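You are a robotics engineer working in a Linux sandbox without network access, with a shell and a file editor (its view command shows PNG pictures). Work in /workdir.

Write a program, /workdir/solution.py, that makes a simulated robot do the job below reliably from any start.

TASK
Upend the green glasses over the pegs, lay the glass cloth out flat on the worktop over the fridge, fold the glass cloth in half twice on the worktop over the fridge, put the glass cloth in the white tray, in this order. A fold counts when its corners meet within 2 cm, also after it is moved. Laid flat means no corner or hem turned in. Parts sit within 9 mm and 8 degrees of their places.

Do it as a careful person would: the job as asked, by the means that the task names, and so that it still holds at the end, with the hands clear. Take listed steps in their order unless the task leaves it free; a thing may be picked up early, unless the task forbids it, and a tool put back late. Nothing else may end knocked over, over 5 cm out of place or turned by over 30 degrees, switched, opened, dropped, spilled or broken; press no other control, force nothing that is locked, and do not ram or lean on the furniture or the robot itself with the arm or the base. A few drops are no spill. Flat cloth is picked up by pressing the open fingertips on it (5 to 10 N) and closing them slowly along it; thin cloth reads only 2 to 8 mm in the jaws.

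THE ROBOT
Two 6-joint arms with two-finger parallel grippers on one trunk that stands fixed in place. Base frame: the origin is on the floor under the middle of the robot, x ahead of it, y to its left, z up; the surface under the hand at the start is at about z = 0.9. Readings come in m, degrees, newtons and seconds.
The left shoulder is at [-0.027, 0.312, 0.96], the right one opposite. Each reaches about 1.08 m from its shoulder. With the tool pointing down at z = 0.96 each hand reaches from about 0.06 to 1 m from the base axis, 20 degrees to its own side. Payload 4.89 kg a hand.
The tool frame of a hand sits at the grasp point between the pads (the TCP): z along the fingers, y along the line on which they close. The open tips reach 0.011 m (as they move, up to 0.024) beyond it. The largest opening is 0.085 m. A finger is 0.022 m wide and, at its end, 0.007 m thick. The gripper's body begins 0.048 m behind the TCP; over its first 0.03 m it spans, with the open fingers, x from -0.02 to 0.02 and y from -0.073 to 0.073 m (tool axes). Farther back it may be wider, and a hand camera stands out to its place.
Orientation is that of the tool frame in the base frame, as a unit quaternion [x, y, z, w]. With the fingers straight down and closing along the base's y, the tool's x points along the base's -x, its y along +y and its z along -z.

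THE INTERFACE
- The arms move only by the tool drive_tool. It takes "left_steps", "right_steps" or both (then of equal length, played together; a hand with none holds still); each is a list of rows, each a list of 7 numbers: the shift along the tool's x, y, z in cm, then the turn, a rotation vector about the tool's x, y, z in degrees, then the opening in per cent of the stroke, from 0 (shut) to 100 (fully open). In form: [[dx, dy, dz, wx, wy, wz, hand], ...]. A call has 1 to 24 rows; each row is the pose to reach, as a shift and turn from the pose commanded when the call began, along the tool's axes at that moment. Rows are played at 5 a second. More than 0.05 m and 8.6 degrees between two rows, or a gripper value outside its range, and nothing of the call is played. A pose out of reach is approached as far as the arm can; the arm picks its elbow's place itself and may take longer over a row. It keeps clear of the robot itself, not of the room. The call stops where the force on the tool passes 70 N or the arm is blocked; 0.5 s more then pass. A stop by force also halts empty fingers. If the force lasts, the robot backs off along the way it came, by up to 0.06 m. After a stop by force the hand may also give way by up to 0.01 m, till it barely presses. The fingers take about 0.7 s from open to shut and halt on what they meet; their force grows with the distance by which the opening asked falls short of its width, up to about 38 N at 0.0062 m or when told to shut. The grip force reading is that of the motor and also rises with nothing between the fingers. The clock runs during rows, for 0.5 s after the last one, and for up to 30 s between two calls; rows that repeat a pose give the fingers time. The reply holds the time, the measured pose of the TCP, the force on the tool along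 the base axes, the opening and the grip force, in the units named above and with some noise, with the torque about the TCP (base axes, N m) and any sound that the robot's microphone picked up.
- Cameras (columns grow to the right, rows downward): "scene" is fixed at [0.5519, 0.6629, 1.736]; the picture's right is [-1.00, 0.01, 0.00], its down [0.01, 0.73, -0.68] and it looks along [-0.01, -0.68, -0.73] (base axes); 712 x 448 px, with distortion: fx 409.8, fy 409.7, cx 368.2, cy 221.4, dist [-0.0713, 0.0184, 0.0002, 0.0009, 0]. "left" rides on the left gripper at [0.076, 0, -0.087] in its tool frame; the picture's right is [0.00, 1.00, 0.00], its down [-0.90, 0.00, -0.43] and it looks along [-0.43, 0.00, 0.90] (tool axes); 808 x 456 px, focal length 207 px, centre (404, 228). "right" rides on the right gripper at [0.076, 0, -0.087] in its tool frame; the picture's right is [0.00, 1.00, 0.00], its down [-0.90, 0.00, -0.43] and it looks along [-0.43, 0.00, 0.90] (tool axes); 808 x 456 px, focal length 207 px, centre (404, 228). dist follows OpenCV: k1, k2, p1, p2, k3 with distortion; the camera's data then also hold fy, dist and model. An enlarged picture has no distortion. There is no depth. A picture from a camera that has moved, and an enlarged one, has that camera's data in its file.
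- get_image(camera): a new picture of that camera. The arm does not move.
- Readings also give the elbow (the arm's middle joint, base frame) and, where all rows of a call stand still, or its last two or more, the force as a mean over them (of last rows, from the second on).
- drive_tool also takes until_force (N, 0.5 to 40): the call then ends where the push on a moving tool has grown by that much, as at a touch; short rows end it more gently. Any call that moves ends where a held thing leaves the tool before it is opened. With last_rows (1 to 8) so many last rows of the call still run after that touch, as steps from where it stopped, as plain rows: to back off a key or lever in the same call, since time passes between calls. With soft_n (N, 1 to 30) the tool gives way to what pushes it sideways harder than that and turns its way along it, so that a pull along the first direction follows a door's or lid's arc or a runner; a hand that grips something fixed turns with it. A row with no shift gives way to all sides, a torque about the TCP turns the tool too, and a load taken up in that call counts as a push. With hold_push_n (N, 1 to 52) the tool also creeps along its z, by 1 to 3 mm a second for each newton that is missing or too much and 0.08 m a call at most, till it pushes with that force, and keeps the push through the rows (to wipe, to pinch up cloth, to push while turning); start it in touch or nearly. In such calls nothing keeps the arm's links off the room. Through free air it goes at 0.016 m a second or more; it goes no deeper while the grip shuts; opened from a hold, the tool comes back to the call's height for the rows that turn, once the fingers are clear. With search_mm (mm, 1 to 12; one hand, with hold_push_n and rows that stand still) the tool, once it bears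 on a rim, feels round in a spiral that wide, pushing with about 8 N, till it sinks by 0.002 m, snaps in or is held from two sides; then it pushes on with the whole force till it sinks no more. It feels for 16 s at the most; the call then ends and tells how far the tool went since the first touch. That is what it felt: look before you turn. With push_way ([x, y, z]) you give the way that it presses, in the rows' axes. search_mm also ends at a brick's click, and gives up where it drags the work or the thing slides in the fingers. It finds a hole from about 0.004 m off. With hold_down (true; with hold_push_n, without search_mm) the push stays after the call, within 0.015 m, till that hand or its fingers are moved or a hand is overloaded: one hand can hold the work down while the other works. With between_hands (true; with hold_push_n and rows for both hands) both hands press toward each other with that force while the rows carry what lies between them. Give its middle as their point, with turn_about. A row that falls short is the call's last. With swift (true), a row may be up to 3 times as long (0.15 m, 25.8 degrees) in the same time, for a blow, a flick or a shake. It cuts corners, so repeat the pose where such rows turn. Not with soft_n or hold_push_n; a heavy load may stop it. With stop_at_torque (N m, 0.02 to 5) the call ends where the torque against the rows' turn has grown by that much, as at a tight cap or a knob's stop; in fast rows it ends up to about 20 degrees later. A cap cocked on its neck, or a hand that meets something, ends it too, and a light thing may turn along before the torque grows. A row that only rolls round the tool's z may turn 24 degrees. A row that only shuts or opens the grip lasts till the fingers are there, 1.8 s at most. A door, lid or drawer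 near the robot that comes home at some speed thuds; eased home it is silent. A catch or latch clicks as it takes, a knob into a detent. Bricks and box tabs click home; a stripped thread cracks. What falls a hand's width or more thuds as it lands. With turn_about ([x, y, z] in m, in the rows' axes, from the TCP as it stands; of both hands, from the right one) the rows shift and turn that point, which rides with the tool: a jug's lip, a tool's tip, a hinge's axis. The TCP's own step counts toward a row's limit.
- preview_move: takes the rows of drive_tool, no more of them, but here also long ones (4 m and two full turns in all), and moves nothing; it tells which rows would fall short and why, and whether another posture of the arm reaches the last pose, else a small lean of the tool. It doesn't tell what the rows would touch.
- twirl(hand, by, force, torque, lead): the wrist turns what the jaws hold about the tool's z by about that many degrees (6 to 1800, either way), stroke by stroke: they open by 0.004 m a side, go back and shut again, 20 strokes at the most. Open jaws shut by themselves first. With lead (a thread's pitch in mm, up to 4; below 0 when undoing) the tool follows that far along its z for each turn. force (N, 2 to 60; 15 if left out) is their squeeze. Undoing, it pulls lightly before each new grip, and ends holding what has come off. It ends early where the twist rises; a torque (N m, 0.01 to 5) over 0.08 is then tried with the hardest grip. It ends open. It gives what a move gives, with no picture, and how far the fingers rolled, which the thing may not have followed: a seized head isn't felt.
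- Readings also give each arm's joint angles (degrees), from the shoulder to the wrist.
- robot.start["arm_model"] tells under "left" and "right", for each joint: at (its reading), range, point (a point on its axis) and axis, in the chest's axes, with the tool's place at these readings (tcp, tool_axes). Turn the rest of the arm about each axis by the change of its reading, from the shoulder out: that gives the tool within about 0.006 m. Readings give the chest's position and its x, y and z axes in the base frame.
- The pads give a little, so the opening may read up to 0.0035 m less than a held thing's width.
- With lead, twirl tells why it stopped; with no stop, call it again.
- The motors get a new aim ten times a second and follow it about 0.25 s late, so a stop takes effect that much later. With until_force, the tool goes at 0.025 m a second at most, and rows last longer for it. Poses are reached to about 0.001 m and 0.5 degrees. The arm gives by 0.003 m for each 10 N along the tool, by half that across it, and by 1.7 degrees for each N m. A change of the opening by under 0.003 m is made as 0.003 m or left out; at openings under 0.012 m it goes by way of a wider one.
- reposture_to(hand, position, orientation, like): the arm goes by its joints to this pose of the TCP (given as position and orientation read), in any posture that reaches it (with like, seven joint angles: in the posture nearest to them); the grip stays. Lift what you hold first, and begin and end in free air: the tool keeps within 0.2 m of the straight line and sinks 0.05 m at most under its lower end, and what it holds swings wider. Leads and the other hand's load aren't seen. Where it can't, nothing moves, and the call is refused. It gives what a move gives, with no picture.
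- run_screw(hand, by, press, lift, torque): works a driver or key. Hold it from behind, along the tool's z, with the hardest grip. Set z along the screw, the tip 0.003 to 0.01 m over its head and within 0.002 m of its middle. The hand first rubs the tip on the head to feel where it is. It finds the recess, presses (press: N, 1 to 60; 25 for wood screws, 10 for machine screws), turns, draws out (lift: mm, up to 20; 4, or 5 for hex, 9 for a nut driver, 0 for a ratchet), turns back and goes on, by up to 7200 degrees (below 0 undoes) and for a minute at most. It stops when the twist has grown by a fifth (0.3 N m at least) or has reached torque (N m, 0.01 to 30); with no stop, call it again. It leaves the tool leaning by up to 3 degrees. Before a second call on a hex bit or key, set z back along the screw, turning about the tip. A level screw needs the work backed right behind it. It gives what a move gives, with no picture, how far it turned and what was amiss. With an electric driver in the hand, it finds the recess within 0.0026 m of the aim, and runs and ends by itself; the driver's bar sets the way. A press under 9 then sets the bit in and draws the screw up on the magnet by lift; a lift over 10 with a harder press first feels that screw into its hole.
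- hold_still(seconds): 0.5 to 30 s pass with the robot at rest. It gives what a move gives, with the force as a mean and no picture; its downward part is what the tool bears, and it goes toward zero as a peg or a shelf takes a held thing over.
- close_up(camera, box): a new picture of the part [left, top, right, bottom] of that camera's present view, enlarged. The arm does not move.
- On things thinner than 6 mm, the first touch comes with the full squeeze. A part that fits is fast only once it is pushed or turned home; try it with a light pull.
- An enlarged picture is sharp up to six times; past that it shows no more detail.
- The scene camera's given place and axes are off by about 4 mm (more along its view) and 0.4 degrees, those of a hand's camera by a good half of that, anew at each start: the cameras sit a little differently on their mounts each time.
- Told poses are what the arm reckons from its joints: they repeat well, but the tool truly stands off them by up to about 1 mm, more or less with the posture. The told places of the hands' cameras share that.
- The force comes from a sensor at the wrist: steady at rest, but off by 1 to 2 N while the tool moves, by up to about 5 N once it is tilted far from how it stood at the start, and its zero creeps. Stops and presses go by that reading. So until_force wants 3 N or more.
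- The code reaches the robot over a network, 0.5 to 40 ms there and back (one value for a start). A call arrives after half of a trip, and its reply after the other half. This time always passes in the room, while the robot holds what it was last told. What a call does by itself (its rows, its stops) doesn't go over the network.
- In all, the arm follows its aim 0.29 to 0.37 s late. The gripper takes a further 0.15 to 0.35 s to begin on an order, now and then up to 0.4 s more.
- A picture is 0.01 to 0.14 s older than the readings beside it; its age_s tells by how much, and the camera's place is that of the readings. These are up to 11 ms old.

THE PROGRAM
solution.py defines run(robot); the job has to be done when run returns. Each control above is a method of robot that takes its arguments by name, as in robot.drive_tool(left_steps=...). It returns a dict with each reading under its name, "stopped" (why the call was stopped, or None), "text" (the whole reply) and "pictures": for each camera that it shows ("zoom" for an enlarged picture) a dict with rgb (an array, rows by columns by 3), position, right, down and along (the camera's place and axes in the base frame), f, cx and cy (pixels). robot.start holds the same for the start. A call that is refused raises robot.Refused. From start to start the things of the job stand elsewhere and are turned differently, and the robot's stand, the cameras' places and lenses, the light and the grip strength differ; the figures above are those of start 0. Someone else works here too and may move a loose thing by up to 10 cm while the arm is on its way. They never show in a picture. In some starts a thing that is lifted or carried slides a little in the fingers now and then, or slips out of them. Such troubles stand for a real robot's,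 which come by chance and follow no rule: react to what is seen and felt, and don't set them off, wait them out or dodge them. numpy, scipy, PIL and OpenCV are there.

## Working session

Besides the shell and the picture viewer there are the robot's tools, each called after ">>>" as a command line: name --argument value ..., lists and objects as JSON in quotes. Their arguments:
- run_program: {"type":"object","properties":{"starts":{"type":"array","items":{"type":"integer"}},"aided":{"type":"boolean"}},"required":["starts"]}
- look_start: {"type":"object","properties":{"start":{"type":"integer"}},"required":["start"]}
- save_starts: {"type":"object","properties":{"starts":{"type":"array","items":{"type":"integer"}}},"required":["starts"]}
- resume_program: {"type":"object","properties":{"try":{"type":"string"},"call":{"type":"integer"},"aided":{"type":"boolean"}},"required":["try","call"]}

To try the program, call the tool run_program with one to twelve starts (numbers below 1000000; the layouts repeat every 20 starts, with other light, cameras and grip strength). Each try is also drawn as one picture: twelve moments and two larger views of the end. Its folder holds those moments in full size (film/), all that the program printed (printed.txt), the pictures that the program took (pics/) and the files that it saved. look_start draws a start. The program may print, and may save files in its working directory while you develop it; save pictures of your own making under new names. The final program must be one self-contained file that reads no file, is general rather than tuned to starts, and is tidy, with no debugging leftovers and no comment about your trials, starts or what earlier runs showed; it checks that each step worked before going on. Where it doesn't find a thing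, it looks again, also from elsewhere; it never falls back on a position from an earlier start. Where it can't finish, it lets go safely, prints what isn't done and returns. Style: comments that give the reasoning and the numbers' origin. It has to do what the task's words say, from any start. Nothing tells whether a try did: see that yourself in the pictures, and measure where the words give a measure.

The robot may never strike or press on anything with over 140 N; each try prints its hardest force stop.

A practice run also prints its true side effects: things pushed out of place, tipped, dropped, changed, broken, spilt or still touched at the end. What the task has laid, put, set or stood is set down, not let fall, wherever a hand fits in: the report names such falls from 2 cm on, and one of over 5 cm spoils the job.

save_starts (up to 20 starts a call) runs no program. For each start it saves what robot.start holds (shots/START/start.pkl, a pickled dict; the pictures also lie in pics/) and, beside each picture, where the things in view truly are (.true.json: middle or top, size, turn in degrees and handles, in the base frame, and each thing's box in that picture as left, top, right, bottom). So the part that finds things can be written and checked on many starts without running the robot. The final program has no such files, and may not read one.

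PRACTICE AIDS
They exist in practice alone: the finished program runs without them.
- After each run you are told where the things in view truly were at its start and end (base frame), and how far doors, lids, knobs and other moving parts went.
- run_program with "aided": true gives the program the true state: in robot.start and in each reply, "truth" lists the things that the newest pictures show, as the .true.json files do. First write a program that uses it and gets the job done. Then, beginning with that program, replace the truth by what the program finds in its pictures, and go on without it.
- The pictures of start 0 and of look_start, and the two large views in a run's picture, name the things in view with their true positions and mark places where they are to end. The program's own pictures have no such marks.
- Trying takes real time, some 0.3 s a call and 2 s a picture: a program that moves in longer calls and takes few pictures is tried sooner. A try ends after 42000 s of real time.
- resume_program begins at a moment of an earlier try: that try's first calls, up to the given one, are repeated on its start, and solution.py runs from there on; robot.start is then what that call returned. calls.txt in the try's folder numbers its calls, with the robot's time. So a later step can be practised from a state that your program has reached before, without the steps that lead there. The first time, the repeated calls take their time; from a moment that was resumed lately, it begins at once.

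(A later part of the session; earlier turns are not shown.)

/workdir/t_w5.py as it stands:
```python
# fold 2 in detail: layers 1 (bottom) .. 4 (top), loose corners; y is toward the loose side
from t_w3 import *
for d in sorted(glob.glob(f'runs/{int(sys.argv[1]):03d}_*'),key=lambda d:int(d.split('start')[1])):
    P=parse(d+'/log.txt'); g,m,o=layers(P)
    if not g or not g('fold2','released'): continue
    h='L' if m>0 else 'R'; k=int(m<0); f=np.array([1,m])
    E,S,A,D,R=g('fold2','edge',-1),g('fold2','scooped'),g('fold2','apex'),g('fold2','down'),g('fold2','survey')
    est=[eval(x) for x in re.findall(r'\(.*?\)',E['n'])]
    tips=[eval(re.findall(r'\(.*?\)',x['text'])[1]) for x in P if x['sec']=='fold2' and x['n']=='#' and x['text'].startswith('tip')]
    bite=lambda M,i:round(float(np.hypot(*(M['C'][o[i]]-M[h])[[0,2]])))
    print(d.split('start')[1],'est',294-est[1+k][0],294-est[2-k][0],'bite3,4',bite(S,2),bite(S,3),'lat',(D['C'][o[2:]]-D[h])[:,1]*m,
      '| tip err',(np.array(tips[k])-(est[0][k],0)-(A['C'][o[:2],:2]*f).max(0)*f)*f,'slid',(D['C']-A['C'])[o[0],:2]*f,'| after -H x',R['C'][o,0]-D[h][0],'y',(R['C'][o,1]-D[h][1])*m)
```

>>> run_program --starts '[100,101,102,103,104,105,106,107,108,109,110,111]' --aided true

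```text
start 100: the program ran to its end; ended at 877 s after 466 calls; force stops 0; side effects: none; picture: runs/056_start100/film.png
truly, at the start (base frame, m): peg board middle [0.861, -0.254, 0.947], turned -72.0 degrees; green juice glass middle [0.638, -0.128, 0.97], turned -93.0 degrees; green juice glass middle [0.671, -0.285, 0.97], turned -112.0 degrees; green juice glass middle [0.689, -0.37, 0.97], turned -83.0 degrees; green juice glass middle [0.68, -0.442, 0.97], turned -90.0 degrees; green juice glass middle [0.675, -0.522, 0.97], turned -99.0 degrees; glass cloth middle [0.473, -0.271, 0.916], its own corners [[0.364, -0.347, 0.901], [0.594, -0.361, 0.903], [0.588, -0.199, 0.901], [0.357, -0.215, 0.901]], 28% lying open; worktop over the fridge top [0.57, 0.06, 0.9], turned -90.0 degrees; cloth tray top [0.454, -0.483, 0.904], turned -1.0 degrees; white tray middle [0.454, -0.483, 0.915], turned -1.0 degrees
truly, at the end (base frame, m): peg board middle [0.86, -0.254, 0.947], turned -72.0 degrees; green juice glass middle [0.901, -0.387, 0.986], turned -87.0 degrees; green juice glass middle [0.859, -0.256, 0.986], turned -130.0 degrees; green juice glass middle [0.881, -0.323, 0.986], turned -87.0 degrees; green juice glass middle [0.837, -0.185, 0.986], turned 150.0 degrees; green juice glass middle [0.817, -0.121, 0.986], turned 160.0 degrees; glass cloth middle [0.503, 0.108, 0.905], its own corners [[0.673, -0.073, 0.901], [0.625, 0.286, 0.905], [0.343, 0.273, 0.904], [0.383, -0.046, 0.922]], 79% lying open; worktop over the fridge top [0.57, 0.06, 0.9], turned -90.0 degrees; cloth tray top [0.454, -0.483, 0.904], turned -1.0 degrees; small wine glass middle [0.62, 0.495, 0.976], turned -90.0 degrees; teaspoon middle [0.65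, 0.415, 0.907], turned -4.0 degrees; white tray middle [0.454, -0.483, 0.915], turned -1.0 degrees
truly, parts that move: kitchen scale tare button slides from 0 (shut) to 2 (open) mm: -0 at the start, -0 to -0 on the way, -0 at the end; fridge wall switch turns from 0 (shut) to 14 (open) degrees: -0 at the start, -0 to -0 on the way, -0 at the end; top right counter drawer slides from 0 (shut) to 655 (open) mm: 0 at the start, 0 to 0 on the way, 0 at the end; kettle switch turns from 0 (shut) to 14 (open) degrees: 0 at the start, 0 to 0 on the way, 0 at the end
TROUBLE Trouble('the cloth does not come right') 870

start 101: the program ran to its end; ended at 664 s after 384 calls; force stops 0; side effects: none; picture: runs/056_start101/film.png
truly, at the start (base frame, m): peg board middle [0.845, -0.354, 0.947], turned -86.0 degrees; green juice glass middle [0.727, -0.176, 0.97], turned -108.0 degrees; green juice glass middle [0.656, -0.282, 0.97], turned -66.0 degrees; green juice glass middle [0.717, -0.363, 0.97], turned -56.0 degrees; green juice glass middle [0.658, -0.448, 0.97], turned -85.0 degrees; green juice glass middle [0.699, -0.539, 0.97], turned -74.0 degrees; glass cloth middle [0.473, -0.271, 0.916], its own corners [[0.364, -0.347, 0.901], [0.594, -0.36, 0.903], [0.588, -0.198, 0.901], [0.357, -0.215, 0.901]], 28% lying open; worktop over the fridge top [0.57, 0.06, 0.9], turned -90.0 degrees; cloth tray top [0.478, -0.482, 0.904], turned 2.0 degrees; white tray middle [0.478, -0.482, 0.915], turned 2.0 degrees
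truly, at the end (base frame, m): peg board middle [0.845, -0.354, 0.947], turned -86.0 degrees; green juice glass middle [0.859, -0.496, 0.986], turned -125.0 degrees; green juice glass middle [0.85, -0.426, 0.986], turned -175.0 degrees; green juice glass middle [0.846, -0.357, 0.986], turned 161.0 degrees; green juice glass middle [0.841, -0.286, 0.986], turned 155.0 degrees; green juice glass middle [0.836, -0.213, 0.986], turned 97.0 degrees; glass cloth middle [0.477, -0.481, 0.909], its own corners [[0.376, -0.554, 0.905], [0.357, -0.519, 0.905], [0.352, -0.521, 0.905], [0.383, -0.539, 0.905]], 28% lying open; worktop over the fridge top [0.57, 0.06, 0.9], turned -90.0 degrees; cloth tray top [0.477, -0.48, 0.904], turned 2.0 degrees; white tray middle [0.477, -0.48, 0.915], turned 2.0 degrees
truly, parts that move: fridge wall switch turns from 0 (shut) to 14 (open) degrees: -0 at the start, -0 to -0 on the way, -0 at the end; kitchen scale tare button slides from 0 (shut) to 2 (open) mm: -0 at the start, -0 to -0 on the way, -0 at the end; kettle switch turns from 0 (shut) to 14 (open) degrees: 0 at the start, 0 to 0 on the way, 0 at the end

start 102: the program ran to its end; ended at 598 s after 358 calls; force stops 0; side effects: none; picture: runs/056_start102/film.png
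truly, at the start (base frame, m): peg board middle [0.879, -0.278, 0.947], turned -88.0 degrees; green juice glass middle [0.625, -0.199, 0.97], turned -111.0 degrees; green juice glass middle [0.644, -0.282, 0.97], turned -70.0 degrees; green juice glass middle [0.738, -0.367, 0.97], turned -104.0 degrees; green juice glass middle [0.681, -0.446, 0.97], turned -92.0 degrees; green juice glass middle [0.687, -0.52, 0.97], turned -72.0 degrees; glass cloth middle [0.473, -0.271, 0.916], its own corners [[0.364, -0.347, 0.901], [0.594, -0.361, 0.903], [0.588, -0.199, 0.901], [0.357, -0.215, 0.901]], 28% lying open; worktop over the fridge top [0.57, 0.06, 0.9], turned -90.0 degrees; cloth tray top [0.485, -0.486, 0.904], turned 4.0 degrees; white tray middle [0.485, -0.486, 0.915], turned 4.0 degrees
truly, at the end (base frame, m): peg board middle [0.879, -0.278, 0.947], turned -88.0 degrees; green juice glass middle [0.882, -0.278, 0.986], turned -139.0 degrees; green juice glass middle [0.883, -0.349, 0.986], turned 127.0 degrees; green juice glass middle [0.889, -0.418, 0.986], turned -86.0 degrees; green juice glass middle [0.875, -0.138, 0.986], turned -143.0 degrees; green juice glass middle [0.879, -0.207, 0.986], turned -99.0 degrees; glass cloth middle [0.491, -0.488, 0.909], its own corners [[0.381, -0.559, 0.906], [0.393, -0.558, 0.91], [0.393, -0.559, 0.912], [0.385, -0.553, 0.905]], 26% lying open; worktop over the fridge top [0.57, 0.06, 0.9], turned -90.0 degrees; cloth tray top [0.485, -0.486, 0.904], turned 4.0 degrees; white tray middle [0.485, -0.486, 0.915], turned 4.0 degrees; small wine glass middle [0.62, 0.495, 0.976], turned -90.0 degrees
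truly, parts that move: kitchen scale tare button slides from 0 (shut) to 2 (open) mm: -0 at the start, -0 to -0 on the way, -0 at the end; fridge wall switch turns from 0 (shut) to 14 (open) degrees: -0 at the start, -0 to -0 on the way, -0 at the end; kettle switch turns from 0 (shut) to 14 (open) degrees: 0 at the start, 0 to 0 on the way, 0 at the end

start 103: the program ran to its end; ended at 863 s after 469 calls; force stops 0; side effects: none; picture: runs/056_start103/film.png
truly, at the start (base frame, m): peg board middle [0.872, -0.247, 0.947], turned -78.0 degrees; green juice glass middle [0.712, -0.091, 0.97], turned -89.0 degrees; green juice glass middle [0.641, -0.271, 0.97], turned -94.0 degrees; green juice glass middle [0.694, -0.336, 0.97], turned -87.0 degrees; green juice glass middle [0.719, -0.447, 0.97], turned -81.0 degrees; green juice glass middle [0.706, -0.533, 0.97], turned -79.0 degrees; glass cloth middle [0.473, -0.271, 0.916], its own corners [[0.364, -0.347, 0.901], [0.594, -0.361, 0.903], [0.588, -0.199, 0.901], [0.357, -0.215, 0.901]], 28% lying open; worktop over the fridge top [0.57, 0.06, 0.9], turned -90.0 degrees; cloth tray top [0.494, -0.49, 0.904], turned -1.0 degrees; white tray middle [0.494, -0.49, 0.915], turned -1.0 degrees
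truly, at the end (base frame, m): peg board middle [0.872, -0.247, 0.947], turned -78.0 degrees; green juice glass middle [0.872, -0.252, 0.986], turned -162.0 degrees; green juice glass middle [0.857, -0.183, 0.986], turned -176.0 degrees; green juice glass middle [0.844, -0.116, 0.986], turned -144.0 degrees; green juice glass middle [0.9, -0.389, 0.986], turned -159.0 degrees; green juice glass middle [0.887, -0.321, 0.986], turned 109.0 degrees; glass cloth middle [0.525, 0.106, 0.904], its own corners [[0.669, 0.316, 0.901], [0.667, -0.093, 0.907], [0.552, 0.07, 0.901], [0.368, 0.295, 0.901]], 79% lying open; worktop over the fridge top [0.57, 0.06, 0.9], turned -90.0 degrees; cloth tray top [0.494, -0.49, 0.904], turned -1.0 degrees; small wine glass middle [0.62, 0.495, 0.976], turned -90.0 degrees; teaspoon middle [0.65, 0.415, 0.907], turned -4.0 degrees; white tray middle [0.494, -0.49, 0.915], turned -1.0 degrees
truly, parts that move: kitchen scale tare button slides from 0 (shut) to 2 (open) mm: -0 at the start, -0 to -0 on the way, -0 at the end; fridge wall switch turns from 0 (shut) to 14 (open) degrees: -0 at the start, -0 to -0 on the way, -0 at the end; kettle lid turns from 0 (shut) to 82 (open) degrees: -0 at the start, -0 to -0 on the way, -0 at the end; kettle switch turns from 0 (shut) to 14 (open) degrees: 0 at the start, 0 to 0 on the way, 0 at the end
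TROUBLE Trouble('the cloth does not come right') 857

start 104: the program ran to its end; ended at 609 s after 360 calls; force stops 0; side effects: none; picture: runs/056_start104/film.png
truly, at the start (base frame, m): peg board middle [0.8, -0.303, 0.947], turned -80.0 degrees; green juice glass middle [0.633, -0.139, 0.97], turned -89.0 degrees; green juice glass middle [0.636, -0.252, 0.97], turned -70.0 degrees; green juice glass middle [0.643, -0.331, 0.97], turned -106.0 degrees; green juice glass middle [0.671, -0.433, 0.97], turned -98.0 degrees; green juice glass middle [0.706, -0.538, 0.97], turned -93.0 degrees; glass cloth middle [0.473, -0.271, 0.916], its own corners [[0.364, -0.347, 0.901], [0.594, -0.361, 0.903], [0.588, -0.199, 0.901], [0.357, -0.215, 0.901]], 28% lying open; worktop over the fridge top [0.57, 0.06, 0.9], turned -90.0 degrees; cloth tray top [0.488, -0.484, 0.904], turned 3.0 degrees; white tray middle [0.488, -0.484, 0.915], turned 3.0 degrees
truly, at the end (base frame, m): peg board middle [0.8, -0.303, 0.947], turned -80.0 degrees; green juice glass middle [0.812, -0.37, 0.986], turned -176.0 degrees; green juice glass middle [0.823, -0.436, 0.986], turned 155.0 degrees; green juice glass middle [0.775, -0.163, 0.986], turned -75.0 degrees; green juice glass middle [0.799, -0.301, 0.986], turned -105.0 degrees; green juice glass middle [0.786, -0.231, 0.986], turned 114.0 degrees; glass cloth middle [0.489, -0.487, 0.909], its own corners [[0.372, -0.544, 0.907], [0.38, -0.541, 0.908], [0.379, -0.537, 0.911], [0.377, -0.545, 0.905]], 26% lying open; worktop over the fridge top [0.57, 0.06, 0.9], turned -90.0 degrees; cloth tray top [0.488, -0.484, 0.904], turned 3.0 degrees; white tray middle [0.488, -0.484, 0.915],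 turned 3.0 degrees
truly, parts that move: kitchen scale tare button slides from 0 (shut) to 2 (open) mm: -0 at the start, -0 to -0 on the way, -0 at the end; fridge wall switch turns from 0 (shut) to 14 (open) degrees: -0 at the start, -0 to -0 on the way, -0 at the end; kettle switch turns from 0 (shut) to 14 (open) degrees: 0 at the start, 0 to 0 on the way, 0 at the end

start 105: the program ran to its end; ended at 596 s after 356 calls; force stops 0; side effects: none; picture: runs/056_start105/film.png
truly, at the start (base frame, m): peg board middle [0.778, -0.285, 0.947], turned -85.0 degrees; green juice glass middle [0.666, -0.119, 0.97], turned -74.0 degrees; green juice glass middle [0.677, -0.292, 0.97], turned -89.0 degrees; green juice glass middle [0.66, -0.365, 0.97], turned -89.0 degrees; green juice glass middle [0.667, -0.444, 0.97], turned -97.0 degrees; green juice glass middle [0.699, -0.557, 0.97], turned -88.0 degrees; glass cloth middle [0.473, -0.271, 0.916], its own corners [[0.364, -0.347, 0.901], [0.594, -0.361, 0.903], [0.588, -0.199, 0.901], [0.357, -0.215, 0.901]], 28% lying open; worktop over the fridge top [0.57, 0.06, 0.9], turned -90.0 degrees; cloth tray top [0.481, -0.485, 0.904], turned 0.0 degrees; white tray middle [0.481, -0.485, 0.915], turned 0.0 degrees
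truly, at the end (base frame, m): peg board middle [0.778, -0.285, 0.947], turned -85.0 degrees; green juice glass middle [0.771, -0.149, 0.986], turned -105.0 degrees; green juice glass middle [0.783, -0.287, 0.986], turned -92.0 degrees; green juice glass middle [0.794, -0.428, 0.986], turned -50.0 degrees; green juice glass middle [0.788, -0.358, 0.986], turned 148.0 degrees; green juice glass middle [0.777, -0.217, 0.986], turned 95.0 degrees; glass cloth middle [0.493, -0.486, 0.908], its own corners [[0.379, -0.553, 0.905], [0.389, -0.556, 0.911], [0.392, -0.552, 0.912], [0.384, -0.543, 0.905]], 26% lying open; worktop over the fridge top [0.57, 0.06, 0.9], turned -90.0 degrees; cloth tray top [0.481, -0.485, 0.904], turned 0.0 degrees; white tray middle [0.481, -0.485, 0.915], turned 0.0 degrees; small wine glass middle [0.62, 0.495, 0.976], turned -90.0 degrees
truly, parts that move: kitchen scale tare button slides from 0 (shut) to 2 (open) mm: -0 at the start, -0 to -0 on the way, -0 at the end; fridge wall switch turns from 0 (shut) to 14 (open) degrees: -0 at the start, -0 to -0 on the way, -0 at the end; kettle switch turns from 0 (shut) to 14 (open) degrees: 0 at the start, 0 to 0 on the way, 0 at the end

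start 106: the program ran to its end; ended at 778 s after 482 calls; force stops 0; side effects: none; picture: runs/056_start106/film.png
truly, at the start (base frame, m): peg board middle [0.842, -0.25, 0.947], turned -95.0 degrees; green juice glass middle [0.573, -0.119, 0.97], turned -103.0 degrees; green juice glass middle [0.634, -0.285, 0.97], turned -99.0 degrees; green juice glass middle [0.738, -0.34, 0.97], turned -130.0 degrees; green juice glass middle [0.707, -0.425, 0.97], turned -96.0 degrees; green juice glass middle [0.741, -0.53, 0.97], turned -116.0 degrees; glass cloth middle [0.473, -0.271, 0.916], its own corners [[0.364, -0.347, 0.901], [0.594, -0.361, 0.903], [0.588, -0.199, 0.901], [0.357, -0.215, 0.901]], 28% lying open; worktop over the fridge top [0.57, 0.06, 0.9], turned -90.0 degrees; cloth tray top [0.48, -0.478, 0.904], turned 2.0 degrees; white tray middle [0.48, -0.478, 0.915], turned 2.0 degrees
truly, at the end (base frame, m): peg board middle [0.842, -0.25, 0.947], turned -95.0 degrees; green juice glass middle [0.842, -0.25, 0.986], turned -6.0 degrees; green juice glass middle [0.834, -0.32, 0.986], turned 3.0 degrees; green juice glass middle [0.833, -0.39, 0.986], turned -19.0 degrees; green juice glass middle [0.852, -0.11, 0.986], turned -104.0 degrees; green juice glass middle [0.844, -0.182, 0.986], turned -56.0 degrees; glass cloth middle [0.507, 0.11, 0.908], its own corners [[0.642, 0.211, 0.923], [0.555, -0.058, 0.901], [0.304, 0.015, 0.908], [0.424, 0.167, 0.901]], 50% lying open; worktop over the fridge top [0.57, 0.06, 0.9], turned -90.0 degrees; cloth tray top [0.48, -0.478, 0.904], turned 2.0 degrees; small wine glass middle [0.62, 0.495, 0.976], turned -90.0 degrees; teaspoon middle [0.65, 0.415, 0.907], turned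 -4.0 degrees; white tray middle [0.48, -0.478, 0.915], turned 2.0 degrees
truly, parts that move: kitchen scale tare button slides from 0 (shut) to 2 (open) mm: -0 at the start, -0 to -0 on the way, -0 at the end; fridge wall switch turns from 0 (shut) to 14 (open) degrees: -0 at the start, -0 to -0 on the way, -0 at the end; kettle switch turns from 0 (shut) to 14 (open) degrees: 0 at the start, 0 to 0 on the way, 0 at the end
   mishap a corner of the cloth is not where it was 434
   mishap a corner of the cloth is not where it was 449
   mishap a corner of the cloth is not where it was 495
   mishap a corner of the cloth is not where it was 507
   mishap a corner of the cloth is not where it was 520
   mishap a corner of the cloth is not where it was 561
   mishap a corner of the cloth is not where it was 574
   mishap a corner of the cloth is not where it was 585
   mishap a corner of the cloth is not where it was 596
   mishap a corner of the cloth is not where it was 641
   mishap a corner of the cloth is not where it was 653
TROUBLE Trouble('the cloth does not come right') 771

start 107: the program ran to its end; ended at 617 s after 358 calls; force stops 0; side effects: none; picture: runs/056_start107/film.png
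truly, at the start (base frame, m): peg board middle [0.789, -0.341, 0.947], turned -89.0 degrees; green juice glass middle [0.657, -0.084, 0.97], turned -127.0 degrees; green juice glass middle [0.692, -0.269, 0.97], turned -107.0 degrees; green juice glass middle [0.696, -0.351, 0.97], turned -88.0 degrees; green juice glass middle [0.704, -0.444, 0.97], turned -85.0 degrees; green juice glass middle [0.676, -0.528, 0.97], turned -77.0 degrees; glass cloth middle [0.473, -0.271, 0.916], its own corners [[0.364, -0.347, 0.901], [0.594, -0.361, 0.903], [0.588, -0.199, 0.901], [0.357, -0.215, 0.901]], 28% lying open; worktop over the fridge top [0.57, 0.06, 0.9], turned -90.0 degrees; cloth tray top [0.496, -0.486, 0.904], turned 0.0 degrees; white tray middle [0.496, -0.486, 0.915], turned 0.0 degrees
truly, at the end (base frame, m): peg board middle [0.789, -0.341, 0.947], turned -89.0 degrees; green juice glass middle [0.79, -0.341, 0.986], turned -52.0 degrees; green juice glass middle [0.782, -0.201, 0.986], turned -73.0 degrees; green juice glass middle [0.793, -0.479, 0.986], turned 159.0 degrees; green juice glass middle [0.79, -0.411, 0.986], turned 105.0 degrees; green juice glass middle [0.787, -0.273, 0.986], turned 97.0 degrees; glass cloth middle [0.502, -0.487, 0.909], its own corners [[0.386, -0.541, 0.907], [0.39, -0.54, 0.909], [0.39, -0.539, 0.911], [0.392, -0.54, 0.905]], 26% lying open; worktop over the fridge top [0.57, 0.06, 0.9], turned -90.0 degrees; cloth tray top [0.496, -0.486, 0.904], turned 0.0 degrees; white tray middle [0.496, -0.486, 0.915], turned 0.0 degrees
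truly, parts that move: kitchen scale tare button slides from 0 (shut) to 2 (open) mm: -0 at the start, -0 to -0 on the way, -0 at the end; fridge wall switch turns from 0 (shut) to 14 (open) degrees: -0 at the start, -0 to -0 on the way, -0 at the end; kettle switch turns from 0 (shut) to 14 (open) degrees: 0 at the start, 0 to 0 on the way, 0 at the end

start 108: the program ran to its end; ended at 613 s after 355 calls; force stops 0; side effects: none; picture: runs/056_start108/film.png
truly, at the start (base frame, m): peg board middle [0.878, -0.253, 0.947], turned -71.0 degrees; green juice glass middle [0.691, -0.169, 0.97], turned -112.0 degrees; green juice glass middle [0.734, -0.26, 0.97], turned -104.0 degrees; green juice glass middle [0.724, -0.355, 0.97], turned -76.0 degrees; green juice glass middle [0.701, -0.437, 0.97], turned -95.0 degrees; green juice glass middle [0.667, -0.529, 0.97], turned -84.0 degrees; glass cloth middle [0.473, -0.271, 0.916], its own corners [[0.364, -0.347, 0.901], [0.594, -0.361, 0.903], [0.588, -0.199, 0.901], [0.357, -0.215, 0.901]], 28% lying open; worktop over the fridge top [0.57, 0.06, 0.9], turned -90.0 degrees; cloth tray top [0.484, -0.485, 0.904], turned 3.0 degrees; white tray middle [0.484, -0.485, 0.915], turned 3.0 degrees
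truly, at the end (base frame, m): peg board middle [0.878, -0.253, 0.947], turned -71.0 degrees; green juice glass middle [0.922, -0.388, 0.986], turned -78.0 degrees; green juice glass middle [0.877, -0.257, 0.986], turned -135.0 degrees; green juice glass middle [0.899, -0.319, 0.986], turned -109.0 degrees; green juice glass middle [0.85, -0.186, 0.986], turned 169.0 degrees; green juice glass middle [0.828, -0.12, 0.986], turned 134.0 degrees; glass cloth middle [0.476, -0.488, 0.909], its own corners [[0.358, -0.545, 0.919], [0.37, -0.547, 0.909], [0.38, -0.55, 0.912], [0.361, -0.545, 0.905]], 27% lying open; worktop over the fridge top [0.57, 0.06, 0.9], turned -90.0 degrees; cloth tray top [0.484, -0.485, 0.904], turned 3.0 degrees; white tray middle [0.484, -0.485, 0.915], turned 3.0 degrees; small wine glass middle [0.62, 0.495, 0.976], turned -90.0 degrees
truly, parts that move: fridge wall switch turns from 0 (shut) to 14 (open) degrees: -0 at the start, -0 to -0 on the way, -0 at the end; kitchen scale tare button slides from 0 (shut) to 2 (open) mm: -0 at the start, -0 to -0 on the way, -0 at the end; kettle switch turns from 0 (shut) to 14 (open) degrees: 0 at the start, 0 to 0 on the way, 0 at the end

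start 109: the program ran to its end; ended at 608 s after 360 calls; force stops 0; side effects: none; picture: runs/056_start109/film.png
truly, at the start (base frame, m): peg board middle [0.872, -0.307, 0.947], turned -106.0 degrees; green juice glass middle [0.566, -0.104, 0.97], turned -55.0 degrees; green juice glass middle [0.739, -0.254, 0.97], turned -87.0 degrees; green juice glass middle [0.713, -0.361, 0.97], turned -125.0 degrees; green juice glass middle [0.716, -0.438, 0.97], turned -89.0 degrees; green juice glass middle [0.696, -0.531, 0.97], turned -107.0 degrees; glass cloth middle [0.473, -0.271, 0.916], its own corners [[0.364, -0.347, 0.901], [0.594, -0.361, 0.903], [0.588, -0.199, 0.901], [0.357, -0.215, 0.901]], 28% lying open; worktop over the fridge top [0.57, 0.06, 0.9], turned -90.0 degrees; cloth tray top [0.48, -0.494, 0.904], turned 0.0 degrees; white tray middle [0.48, -0.494, 0.915], turned 0.0 degrees
truly, at the end (base frame, m): peg board middle [0.872, -0.307, 0.947], turned -106.0 degrees; green juice glass middle [0.868, -0.305, 0.986], turned -54.0 degrees; green juice glass middle [0.829, -0.442, 0.986], turned 178.0 degrees; green juice glass middle [0.887, -0.24, 0.986], turned 35.0 degrees; green juice glass middle [0.906, -0.173, 0.986], turned -170.0 degrees; green juice glass middle [0.849, -0.375, 0.986], turned -143.0 degrees; glass cloth middle [0.469, -0.499, 0.909], its own corners [[0.351, -0.549, 0.914], [0.358, -0.548, 0.913], [0.359, -0.544, 0.915], [0.355, -0.549, 0.905]], 26% lying open; worktop over the fridge top [0.57, 0.06, 0.9], turned -90.0 degrees; cloth tray top [0.48, -0.494, 0.904], turned 0.0 degrees; white tray middle [0.48, -0.494, 0.915], turned 0.0 degrees; small wine glass middle [0.62,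 0.495, 0.976], turned -90.0 degrees
truly, parts that move: kitchen scale tare button slides from 0 (shut) to 2 (open) mm: -0 at the start, -0 to -0 on the way, -0 at the end; fridge wall switch turns from 0 (shut) to 14 (open) degrees: -0 at the start, -0 to -0 on the way, -0 at the end; kettle switch turns from 0 (shut) to 14 (open) degrees: 0 at the start, 0 to 0 on the way, 0 at the end

start 110: the program ran to its end; ended at 848 s after 469 calls; force stops 0; side effects: none; picture: runs/056_start110/film.png
truly, at the start (base frame, m): peg board middle [0.865, -0.294, 0.947], turned -70.0 degrees; green juice glass middle [0.641, -0.114, 0.97], turned -64.0 degrees; green juice glass middle [0.642, -0.263, 0.97], turned -109.0 degrees; green juice glass middle [0.711, -0.337, 0.97], turned -89.0 degrees; green juice glass middle [0.715, -0.406, 0.97], turned -101.0 degrees; green juice glass middle [0.67, -0.508, 0.97], turned -129.0 degrees; glass cloth middle [0.473, -0.271, 0.916], its own corners [[0.364, -0.347, 0.901], [0.594, -0.361, 0.903], [0.588, -0.199, 0.901], [0.357, -0.215, 0.901]], 28% lying open; worktop over the fridge top [0.57, 0.06, 0.9], turned -90.0 degrees; cloth tray top [0.471, -0.481, 0.904], turned 0.0 degrees; white tray middle [0.471, -0.481, 0.915], turned 0.0 degrees
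truly, at the end (base frame, m): peg board middle [0.865, -0.294, 0.947], turned -70.0 degrees; green juice glass middle [0.841, -0.228, 0.986], turned -177.0 degrees; green juice glass middle [0.817, -0.16, 0.986], turned -136.0 degrees; green juice glass middle [0.865, -0.292, 0.986], turned -151.0 degrees; green juice glass middle [0.912, -0.424, 0.986], turned -16.0 degrees; green juice glass middle [0.887, -0.358, 0.986], turned -160.0 degrees; glass cloth middle [0.467, -0.02, 0.903], its own corners [[0.527, 0.208, 0.901], [0.542, -0.231, 0.901], [0.556, -0.229, 0.911], [0.532, 0.201, 0.902]], 53% lying open; worktop over the fridge top [0.57, 0.06, 0.9], turned -90.0 degrees; cloth tray top [0.471, -0.481, 0.904], turned 0.0 degrees; small wine glass middle [0.62, 0.495, 0.976], turned -90.0 degrees; teaspoon middle [0.65, 0.415, 0.907], turned -4.0 degrees; white tray middle [0.471, -0.481, 0.915], turned 0.0 degrees
truly, parts that move: kitchen scale tare button slides from 0 (shut) to 2 (open) mm: -0 at the start, -0 to -0 on the way, -0 at the end; fridge wall switch turns from 0 (shut) to 14 (open) degrees: -0 at the start, -0 to -0 on the way, -0 at the end; kettle switch turns from 0 (shut) to 14 (open) degrees: 0 at the start, 0 to 0 on the way, 0 at the end
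glass: the right hand holds no glass
TROUBLE Trouble('the cloth does not come right') 841

start 111: the program ran to its end; ended at 13 s after 9 calls; force stops 0; side effects: none; picture: runs/056_start111/film.png
truly, at the start (base frame, m): peg board middle [0.834, -0.344, 0.947], turned -92.0 degrees; green juice glass middle [0.662, -0.16, 0.97], turned -101.0 degrees; green juice glass middle [0.689, -0.271, 0.97], turned -104.0 degrees; green juice glass middle [0.657, -0.339, 0.97], turned -89.0 degrees; green juice glass middle [0.727, -0.347, 0.97], turned -86.0 degrees; green juice glass middle [0.73, -0.499, 0.97], turned -121.0 degrees; glass cloth middle [0.473, -0.271, 0.916], its own corners [[0.364, -0.347, 0.901], [0.594, -0.36, 0.903], [0.588, -0.198, 0.901], [0.357, -0.215, 0.901]], 28% lying open; worktop over the fridge top [0.57, 0.06, 0.9], turned -90.0 degrees; cloth tray top [0.491, -0.493, 0.904], turned -2.0 degrees; white tray middle [0.491, -0.493, 0.915], turned -2.0 degrees
truly, at the end (base frame, m): peg board middle [0.834, -0.344, 0.947], turned -92.0 degrees; green juice glass middle [0.662, -0.16, 0.97], turned -101.0 degrees; green juice glass middle [0.689, -0.271, 0.97], turned -104.0 degrees; green juice glass middle [0.657, -0.339, 0.97], turned -89.0 degrees; green juice glass middle [0.727, -0.347, 0.97], turned -86.0 degrees; green juice glass middle [0.73, -0.499, 0.97], turned -121.0 degrees; glass cloth middle [0.473, -0.271, 0.916], its own corners [[0.364, -0.347, 0.901], [0.594, -0.36, 0.903], [0.588, -0.198, 0.901], [0.357, -0.215, 0.901]], 28% lying open; worktop over the fridge top [0.57, 0.06, 0.9], turned -90.0 degrees; cloth tray top [0.491, -0.493, 0.904], turned -2.0 degrees; fridge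 wall switch middle [1.084, 0.0, 1.125], turned to -0.0 degrees (shut 0.0, open 14.0)
truly, parts that move: fridge wall switch turns from 0 (shut) to 14 (open) degrees: -0 at the start, -0 to -0 on the way, -0 at the end
```

```bash
cd /workdir; python3 t_w3.py 56 f1,f2,end; python3 t_w5.py 56; cat runs/056_start111/log.txt | cut -c1-200; cat runs/056_start111/calls.txt | tail -12
```

```text
101 1 c 3 f1 S 14,  7 M  7,-10 | f2 S 16,  4 M  1, -2 U-24, 31 max 44 | end S 15,  7 M -2, -5 U-26, 25 max 41
102 1 c 3 f1 S  8,  6 M -1, -2 | f2 S 10,  2 M  0,  1 U  2,-10 max 14 | end S  6,  4 M -1,  0 U  2,-10 max 13
104 1 c 3 f1 S  1,  6 M  4,-10 | f2 S  4,  3 M  5, -4 U -4, -2 max 10 | end S -1,  5 M  4, -1 U -6, -5 max 11
105 1 c 3 f1 S 11,  6 M  5, -2 | f2 S 12,  2 M  7,  1 U  2, -8 max 14 | end S 10,  5 M  4,  3 U  6, -9 max 15
107 1 c 3 f1 S  3,  5 M  1, -5 | f2 S  4,  4 M  2, -2 U  0, -1 max 6 | end S  1,  6 M  1,  0 U -1, -1 max 6
108 1 c 3 f1 S  6,  6 M  3, -8 | f2 S  5,  5 M  1, -3 U -1,-11 max 15 | end S  0,  3 M -3, 10 U  4,-16 max 24
109 1 c 3 f1 S  4,  6 M  4,-10 | f2 S  4,  6 M  3, -4 U -0, -4 max 9 | end S  0,  4 M  4,  1 U -3, -6 max 12
110 1 c 1 
101 est 14 16 bite3,4 21 26 lat [11  4] | tip err [1 4] slid [0 0] | after -H x [-7 -3 25 27] y [26 42 11 10]
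102 est 18 19 bite3,4 25 24 lat [15 16] | tip err [ 1 -1] slid [0 0] | after -H x [38 40 30 29] y [12 22 19 19]
104 est 18 18 bite3,4 20 26 lat [20 15] | tip err [ 0 -7] slid [0 0] | after -H x [26 29 24 28] y [23 27 23 18]
105 est 12 11 bite3,4 21 19 lat [13  7] | tip err [0 3] slid [0 0] | after -H x [32 34 25 24] y [ 7 19 18 11]
107 est 14 14 bite3,4 18 19 lat [16 14] | tip err [-1  1] slid [0 0] | after -H x [22 26 22 24] y [16 20 19 17]
108 est 10 14 bite3,4 14 18 lat [13 11] | tip err [1 3] slid [ 0 -1] | after -H x [28 33 18 21] y [12 17 14 13]
109 est 12 14 bite3,4 12 18 lat [17 13] | tip err [ 2 -1] slid [0 0] | after -H x [22 28 19 23] y [17 21 20 17]
6 survey w 74 0
8 survey w 74 0
11 survey w 74 0
13 survey w 74 0
Stopped, as the peg board is not in sight. Not done: upending the glasses; laying the cloth flat and folding it; the second fold; putting the cloth in the tray.
1 3.3 s drive_tool
2 6.0 s drive_tool
3 6.1 s close_up
4 8.3 s drive_tool
5 8.3 s close_up
6 10.6 s drive_tool
7 10.6 s close_up
8 13.1 s drive_tool
9 13.1 s close_up
```

```bash
cd /workdir && for s in 100 103 110; do echo "=== $s"; sed -n '/== flat/,$p' runs/056_start$s/log.txt | grep -E "^   S|dent|curl|option|reversed|survey|span" | sed -E 's/L\([^)]*\)w[0-9.]+ R\([^)]*\)w[0-9.]+//' | awk '/^   S/{s=$2" "$3" n="NF-3; next} /survey/{print $1,s,$3,$4,$5,$6,$7,$8; next} {printf "%s | ", $0}' | cut -c1-200; done
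```

```text
=== 100
332 0.249 (135,228,154,229) n=1 T 0.28 (364,-347,1) (594,-361,3) (588,-199,1) (357,-215,1)
345 0.53 (173,342,224,276) n=3 T 0.55 (346,-354,1) (665,-228,3) (632,-144,1) (354,-175,1)
359 0.527 (303,180,429,152) n=3 T 0.56 (443,-320,1) (689,38,3) (647,1,1) (370,-163,1)
   dent 0 -46 |    option False (0, 180) 55 0.094 |    span 0.335 [-0.4 -9.6  0.4] [0.3 8.7 0.6] | 410 0.267 (190,96,251,198) n=1 T 0.24 (514,-248,314) (494,-158,5) (580,-55,1) (472,-203,96)
   dent 16 -35 | 424 0.292 (141,166,213,202) n=1 T 0.3 (469,-106,3) (493,-157,3) (580,-54,1) (481,-233,10)
438 0.248 (127,161,177,201) n=1 T 0.26 (425,57,2) (451,13,2) (533,119,1) (437,-55,5)
   option False (0, 180) 180 0.019 |    span 0.259 [-0.2 -2.5  0.5] [-0.6  2.1 -0.2] | 478 0.281 (250,59,280,296) n=4 T 0.31 (601,64,2) (392,206,1) (441,43,1) (364,167,23)
   dent 41 -26 | 495 0.293 (237,60,311,308) n=3 T 0.32 (663,62,2) (441,203,1) (497,37,1) (421,165,22)
   dent 38 -23 |    option False (0, 180) 22 0.094 |    span 0.257 [-0.7 -5.6  0. ] [-0.4  4.8  0.2] | 530 0.317 (342,198,339,60) n=0 T 0.35 (347,282,19) (527,-29,1) (407,53,14) (382,55,4)
   dent 14 -52 | 544 0.39 (346,228,422,3) n=1 T 0.41 (347,284,17) (594,-29,1) (464,59,12) (394,55,1)
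   dent 5 -65 |    option True (0, 0) 91 0.067 |    span 0.324 [-0.7 -2.2  1.2] [-0.5  1.6 -0.1] | 582 0.344 (352,222,368,29) n=1 T 0.36 (322,208,3) (562,-87,9) (464,-29,6) (396,-21,1)
   dent 31 -19 | 596 0.381 (344,211,403,33) n=2 T 0.4 (325,193,3) (620,-95,1) (524,-26,10) (449,-22,2)
   dent 36 -41 |    option False (0, 0) 135 0.081 |    span 0.382 [ 0.3 -1.9  0.3] [-0.7  0.4  0. ] | 654 0.823 (387,274,412,275) n=3 T 0.85 (293,240,14) (333,-143,19) (578,-190,7) (586,217,13)
   dent 18 -33 | 678 0.914 (422,303,415,286) n=3 T 0.95 (379,302,1) (375,-118,9) (674,-139,6) (664,261,21)
   dent 8 -26 | 696 0.919 (300,403,302,417) n=2 T 0.95 (742,265,1) (322,239,7) (323,-59,7) (723,-21,20)
715 0.918 (406,297,417,299) n=2 T 0.95 (695,-116,1) (676,304,7) (377,307,7) (409,-94,20)
   dent 10 -18 | 740 0.934 (423,290,421,303) n=3 T 0.97 (665,-160,1) (665,265,8) (364,283,3) (379,-125,21)
   dent 10 -25 | 759 0.931 (288,422,304,419) n=3 T 0.97 (321,-75,1) (745,-47,7) (744,253,3) (340,216,21)
778 0.93 (426,296,420,290) n=3 T 0.97 (365,315,1) (385,-110,6) (682,-116,3) (654,290,21)
   dent 9 -25 | 802 0.937 (432,301,416,291) n=3 T 0.98 (374,298,1) (365,-131,10) (667,-153,3) (662,252,21)
   dent 6 -22 | 821 0.935 (302,406,306,423) n=3 T 0.99 (754,265,1) (327,243,7) (325,-59,3) (730,-24,20)
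   option True (0, 0) 89 0.074 |    span 0.236 [ 0.3 -3.9  1. ] [-0.8  3.1 -0.5] | 857 0.741 (254,320,288,365) n=2 T 0.77 (683,249,2) (315,237,6) (347,-37,1) (625,-40,20)
=== 103
322 0.26 (138,228,162,227) n=2 T 0.28 (364,-347,1) (594,-361,3) (588,-199,1) (357,-215,1)
335 0.416 (174,207,217,260) n=3 T 0.45 (412,-291,1) (602,-210,3) (635,-97,1) (365,-145,1)
   option True (0, 0) 167 0.039 |    span 0.419 [-0.2 -3.2 -0.8] [-0.5  2.5  0. ] | 385 0.576 (439,276,312,150) n=2 T 0.61 (477,229,3) (350,-151,9) (599,-53,1) (411,239,3)
   dent 7 -20 |    option False (0, 180) 21 0.06 |    span 0.199 [-1.9 -3.1  0.3] [-0.2  2.8  0.2] | 432 0.57 (263,281,271,283) n=2 T 0.6 (600,-36,3) (362,-4,4) (369,225,3) (582,216,7)
   option False (0, 0) 87 0.078 |    span 0.231 [-0.8 -3.  -0.1] [-0.1  1.2 -0.3] | 474 0.591 (304,255,232,276) n=3 T 0.62 (390,-64,5) (503,-23,1) (564,188,1) (354,200,22)
   dent 0 -56 | 487 0.573 (304,238,245,276) n=0 T 0.6 (441,-62,5) (545,-21,1) (612,187,1) (413,203,21)
   dent 1 -52 |    option True (0, 0) 66 0.096 |    span 0.263 [ 0.4 -4.5 -0.3] [-0.1  4.5 -0.1] | 528 0.65 (306,293,305,294) n=1 T 0.68 (599,-84,1) (420,-28,4) (344,201,11) (592,220,3)
   dent 14 -17 | 549 0.77 (313,359,296,355) n=2 T 0.88 (647,-87,1) (274,-71,-23) (284,228,-27) (640,211,4)
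569 0.538 (195,289,297,312) n=3 T 0.57 (514,-111,1) (316,66,11) (357,262,1) (626,156,4)
   option False (0, 180) 11 0.078 |    span 0.33 [-0.3 -4.1  0.3] [-0.3  2.1  0. ] | 605 0.499 (395,100,326,302) n=0 T 0.61 (591,134,1) (352,-144,1) (422,27,4) (324,254,6)
   dent 8 -18 | 619 0.639 (383,90,402,303) n=1 T 0.69 (650,129,1) (377,-153,5) (424,27,2) (371,259,17)
   dent 11 -59 | 639 0.71 (227,299,389,310) n=1 T 0.75 (674,242,1) (661,-138,3) (552,23,1) (366,187,1)
   dent 11 -53 | 655 0.717 (317,399,307,220) n=1 T 0.75 (725,-50,1) (336,-55,5) (494,66,2) (660,252,1)
   dent 9 -59 | 678 0.772 (310,349,311,350) n=0 T 0.88 (646,-93,1) (276,-50,-25) (286,247,-28) (637,216,1)
698 0.539 (240,235,304,310) n=3 T 0.57 (501,-115,1) (342,43,10) (354,281,1) (613,158,3)
   option False (0, 180) 18 0.061 |    span 0.348 [ 0.7 -3.9 -0.2] [-0.4  3.1  0.3] | 737 0.487 (392,45,396,301) n=2 T 0.59 (602,169,1) (350,-143,2) (429,46,2) (341,257,3)
   dent 24 -22 | 752 0.626 (383,82,430,298) n=2 T 0.67 (662,165,1) (366,-149,8) (431,46,2) (370,258,6)
   dent 21 -60 | 772 0.746 (251,297,422,300) n=3 T 0.79 (671,274,1) (662,-152,4) (539,35,1) (368,232,1)
   dent 11 -43 | 788 0.743 (285,421,299,259) n=3 T 0.79 (756,-47,1) (328,-44,6) (507,71,1) (704,255,1)
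804 0.747 (420,299,262,291) n=3 T 0.79 (389,-119,1) (393,306,7) (513,128,2) (691,-76,1)
   dent 7 -44 | 826 0.746 (381,302,258,319) n=3 T 0.79 (361,-82,1) (349,302,9) (488,148,2) (671,-73,1)
   dent 23 -62 | 844 0.742 (297,249,322,382) n=2 T 0.79 (293,243,0) (697,259,8) (539,133,2) (322,-58,1)
=== 110
360 0.242 (135,226,151,226) n=1 T 0.28 (364,-347,1) (594,-361,3) (588,-199,1) (357,-215,1)
373 0.517 (188,322,240,264) n=3 T 0.55 (339,-342,1) (653,-266,3) (648,-134,1) (359,-166,1)
386 0.516 (183,370,257,233) n=3 T 0.56 (336,-282,1) (686,-160,3) (649,-96,1) (367,-105,1)
   option False (0, 0) 172 0.019 |    span 0.433 [ 0.3 -2.3  0. ] [ 0.2  2.9 -0.1] | 434 0.612 (440,267,409,135) n=2 T 0.63 (479,224,1) (355,-157,9) (593,-70,4) (456,320,1)
   dent 10 -10 | 454 0.686 (433,305,411,131) n=3 T 0.74 (642,147,2) (352,-127,1) (664,-149,4) (668,270,1)
   dent 5 -33 | 471 0.686 (305,425,125,430) n=3 T 0.73 (636,-10,1) (329,246,1) (334,-61,4) (766,-12,1)
487 0.693 (428,129,426,301) n=3 T 0.73 (436,4,1) (685,315,1) (380,305,4) (437,-126,1)
   dent 7 -28 | 509 0.698 (430,133,428,308) n=3 T 0.74 (517,-92,1) (675,278,1) (375,187,3) (551,-215,1)
   dent 9 -25 | 526 0.691 (135,426,311,438) n=3 T 0.74 (442,206,1) (749,-52,1) (749,257,4) (314,209,1)
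544 0.686 (432,302,434,130) n=3 T 0.73 (653,191,1) (389,-111,1) (696,-119,4) (658,319,1)
   dent 9 -23 | 567 0.722 (430,305,429,122) n=3 T 0.78 (637,133,1) (359,-125,2) (668,-160,3) (669,277,1)
   dent 2 -45 | 582 0.723 (305,429,126,428) n=3 T 0.78 (617,6,2) (322,245,1) (327,-63,3) (763,-5,1)
   option False (0, 180) 8 0.074 |    span 0.354 [-0.5 -9.2 -0.3] [0.5 9.2 0. ] | 629 0.709 (411,231,436,240) n=3 T 0.74 (555,300,1) (548,-138,12) (341,-128,3) (374,275,3)
   dent 10 -11 | 649 0.921 (424,301,418,298) n=4 T 0.98 (673,271,1) (667,-150,12) (363,-164,1) (369,266,1)
   dent 12 -25 | 666 0.918 (297,423,300,420) n=4 T 0.97 (762,-57,1) (331,-52,11) (319,243,1) (747,243,1)
684 0.92 (428,291,423,289) n=4 T 0.98 (377,-126,1) (382,306,11) (677,318,1) (674,-112,1)
   dent 9 -25 | 706 0.925 (428,295,422,295) n=4 T 0.99 (364,-171,1) (373,263,10) (672,270,1) (668,-158,1)
   dent 6 -16 | 723 0.93 (300,425,304,428) n=4 T 0.99 (313,257,1) (745,251,10) (758,-47,1) (328,-48,1)
740 0.926 (426,291,427,296) n=4 T 0.98 (696,323,1) (687,-110,10) (393,-122,1) (392,308,1)
   dent 6 -18 | 763 0.933 (426,299,429,298) n=4 T 0.99 (673,276,1) (665,-155,11) (361,-165,1) (367,267,1)
   dent 8 -21 |    curl (3,-2,5,5) | 778 0.944 (430,300,432,302) n=4 T 1.0 (674,276,1) (665,-158,12) (361,-165,1) (365,270,1)
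   dent 9 -19 | 792 0.946 (434,297,435,302) n=4 T 1.0 (674,276,1) (666,-160,13) (361,-162,1) (365,273,1)
   dent 9 -18 |    span 0.393 [ 0.4 -2.1 -0.5] [ 0.   2.4 -1.1] | 
```

```bash
cd /workdir && for d in runs/055_* runs/056_*; do echo -n "${d#*start} "; sed -n '/== flat/,$p' $d/log.txt | grep -E "survey" | head -2 | sed -E 's/L\([^)]*\)w[0-9.]+ R\([^)]*\)w[0-9.]+//' | awk '{printf "%s %s %s %s %s %s | ", $1,$4,$5,$6,$7,$8}' | cut -d'|' -f2; done; sed -n '/== flat/,$p' runs/056_start106/log.txt | cut -c1-170 | head -50
```

```text
84  360 0.47 (432,-298,1) (638,-142,3) (638,-44,2) (367,-155,1) 
85  335 0.46 (426,-302,1) (638,-139,3) (635,-49,2) (368,-159,1) 
86  337 0.47 (434,-306,1) (638,-132,3) (634,-27,2) (368,-169,1) 
87  337 0.47 (431,-303,1) (635,-132,3) (635,-26,2) (375,-169,1) 
88 89  336 0.47 (437,-296,1) (637,-136,3) (637,-39,2) (367,-154,1) 
90  334 0.56 (392,-380,1) (678,-80,3) (608,-14,2) (348,-229,1) 
91  336 0.46 (428,-305,1) (637,-142,3) (634,-46,1) (369,-164,1) 
96  331 0.47 (416,-300,1) (640,-138,3) (636,-46,2) (363,-153,1) 
97  373 0.49 (428,-310,1) (639,-138,3) (633,-21,7) (369,-172,1) 
98  339 0.48 (434,-308,1) (638,-136,3) (632,-34,2) (360,-165,1) 
99  337 0.48 (431,-307,1) (640,-135,3) (632,-36,1) (367,-165,1) 
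100  345 0.55 (346,-354,1) (665,-228,3) (632,-144,1) (354,-175,1) 
101  346 0.46 (428,-296,1) (637,-141,2) (638,-55,2) (367,-153,1) 
102  333 0.48 (421,-295,1) (638,-141,3) (638,-41,2) (363,-151,1) 
103  335 0.45 (412,-291,1) (602,-210,3) (635,-97,1) (365,-145,1) 
104  334 0.48 (423,-297,1) (636,-138,3) (640,-23,8) (366,-154,1) 
105  330 0.47 (431,-303,1) (633,-136,3) (634,-30,2) (369,-164,1) 
106  332 0.53 (358,-345,1) (649,-290,2) (640,-49,2) (348,-223,1) 
107  343 0.46 (427,-299,1) (635,-139,3) (637,-43,2) (369,-159,1) 
108  342 0.48 (420,-297,1) (638,-142,3) (640,-44,3) (366,-151,1) 
109  335 0.46 (426,-304,1) (632,-144,3) (633,-54,2) (362,-160,1) 
110  373 0.55 (339,-342,1) (653,-266,3) (648,-134,1) (359,-166,1) 
111 == flat
   S 0.233 (131,231,141,227) (365,-344)45L33
320 survey L(571,209,333)w0.0 R(560,-231,326)w0.0 T 0.28 (364,-347,1) (594,-361,3) (588,-199,1) (357,-215,1) D 268 278
   S 0.484 (231,298,243,229) (361,-345)53L49 (652,-290)146S78 (642,-49)-161L52
332 survey L(571,209,333)w0.0 R(561,-229,326)w0.0 T 0.53 (358,-345,1) (649,-290,2) (640,-49,2) (348,-223,1) D 409 308
   S 0.463 (179,355,62,326) (450,-241)86L104 (620,-124)131S77 (660,45)177L43 (344,-96)-2S53
346 survey L(571,209,333)w0.0 R(559,-230,326)w0.0 T 0.5 (445,-242,1) (618,-124,3) (659,43,1) (363,-99,1) D 356 256
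   option False (0, 180) 56 0.096
   tip (660,45) (655,38)
   tip (450,-241) (442,-240)
363 pinched L(610,36,2)w3.2 R(445,-198,1)w2.0 T 0.47 (449,-213,0) (619,-126,3) (637,50,13) (360,-95,1) D 324 261
   span 0.446 [ 0.  -1.5 -0.2] [0.4 2.7 0.2]
376 hang L(500,286,360)w2.9 R(500,-166,359)w2.0 T 0.14 (510,-161,344) (518,189,206) (525,311,331) (500,-35,128) D 472 238
383 laid L(350,284,9)w2.9 R(350,-164,10)w2.0 T 0.51 (367,-164,2) (511,187,3) (381,315,11) (572,-49,1) D 479 244
   S 0.532 (468,260,420,78) (574,-49)158L99 (510,188)-153S70 (393,331)-107S61 (323,293)-25L48
391 survey L(570,210,336)w0.0 R(560,-230,326)w0.0 T 0.56 (377,-164,6) (511,189,2) (390,332,1) (572,-50,1) D 496 247
   dent 11 -46
   option False (0, 0) 107 0.072
   tip (510,188) (510,185)
   tip (574,-49) (571,-47)
403 pinched L(473,167,2)w6.8 R(532,-31,1)w2.3 T 0.5 (389,-160,2) (490,178,2) (406,331,1) (548,-40,1) D 491 226
   span 0.197 [-0.2 -5.8 -0.7] [0.5 7.  0.6]
408 hang L(500,161,356)w3.6 R(499,-42,357)w2.3 T 0.18 (392,-74,125) (511,173,342) (515,202,193) (504,-51,337) D 310 224
415 laid L(353,200,10)w3.6 R(351,-4,8)w2.3 T 0.35 (382,-64,1) (364,211,18) (474,225,1) (362,-21,11) D 303 232
   S 0.342 (287,157,377,128) (445,-92)112L71 (487,221)131S45
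427 survey L(571,212,337)w0.0 R(558,-233,328)w0.0 T 0.37 (377,-63,1) (377,219,21) (487,223,1) (374,-30,14) D 306 249
   dent 31 -31
   option False (0, 180) 84 0.096
   tip (487,221) (447,146)
   tip (445,-92) (446,-89)
   mishap a corner of the cloth is not where it was 434
   S 0.343 (296,146,379,127) (446,-92)112L70 (487,221)132S45
442 survey L(571,212,336)w0.0 R(559,-233,328)w0.0 T 0.37 (377,-63,1) (377,219,21) (487,223,1) (374,-30,14) D 306 249
   dent 30 -31
   option False (0, 180) 85 0.096
   tip (487,221) (447,146)
   tip (446,-92) (445,-90)
   mishap a corner of the cloth is not where it was 449
   S 0.342 (282,147,377,142) (446,-92)113L71 (487,222)133S45
456 survey L(571,212,337)w0.0 R(559,-233,328)w0.0 T 0.37 (377,-63,1) (377,219,21) (487,223,1) (374,-30,14) D 306 249
   dent 29 -31
   tip (471,286) (466,282)
475 pinched L(453,265,1)w4.9 R(447,-423,302)w0.0 T 0.36 (377,-63,1) (375,210,22) (466,243,1) (374,-30,14) G 36 99 all 319
   S 0.407 (489,118,472,51)
491 survey L(568,209,333)w0.0 R(559,-233,329)w0.0 T 0.43 (434,-61,1) (456,158,1) (549,279,1) (389,-51,16) D 359 220
   dent 38 -82
   option True (180, 0) 80 0.092
   tip (547,381) (549,283)
   tip (418,-99) (420,-93)
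   mishap a corner of the cloth is not where it was 495
```

```bash
cd /workdir && python3 - <<'E'
import cv2,glob,numpy as np
F=sorted(glob.glob('runs/056_start111/pics/*zoom.png'))
ims=[cv2.resize(cv2.imread(f),(606,342)) for f in F]
cv2.imwrite('v/a.png',np.vstack([np.hstack(ims[:2]),np.hstack(ims[2:4])]))
E
```

```text
(no output)
```

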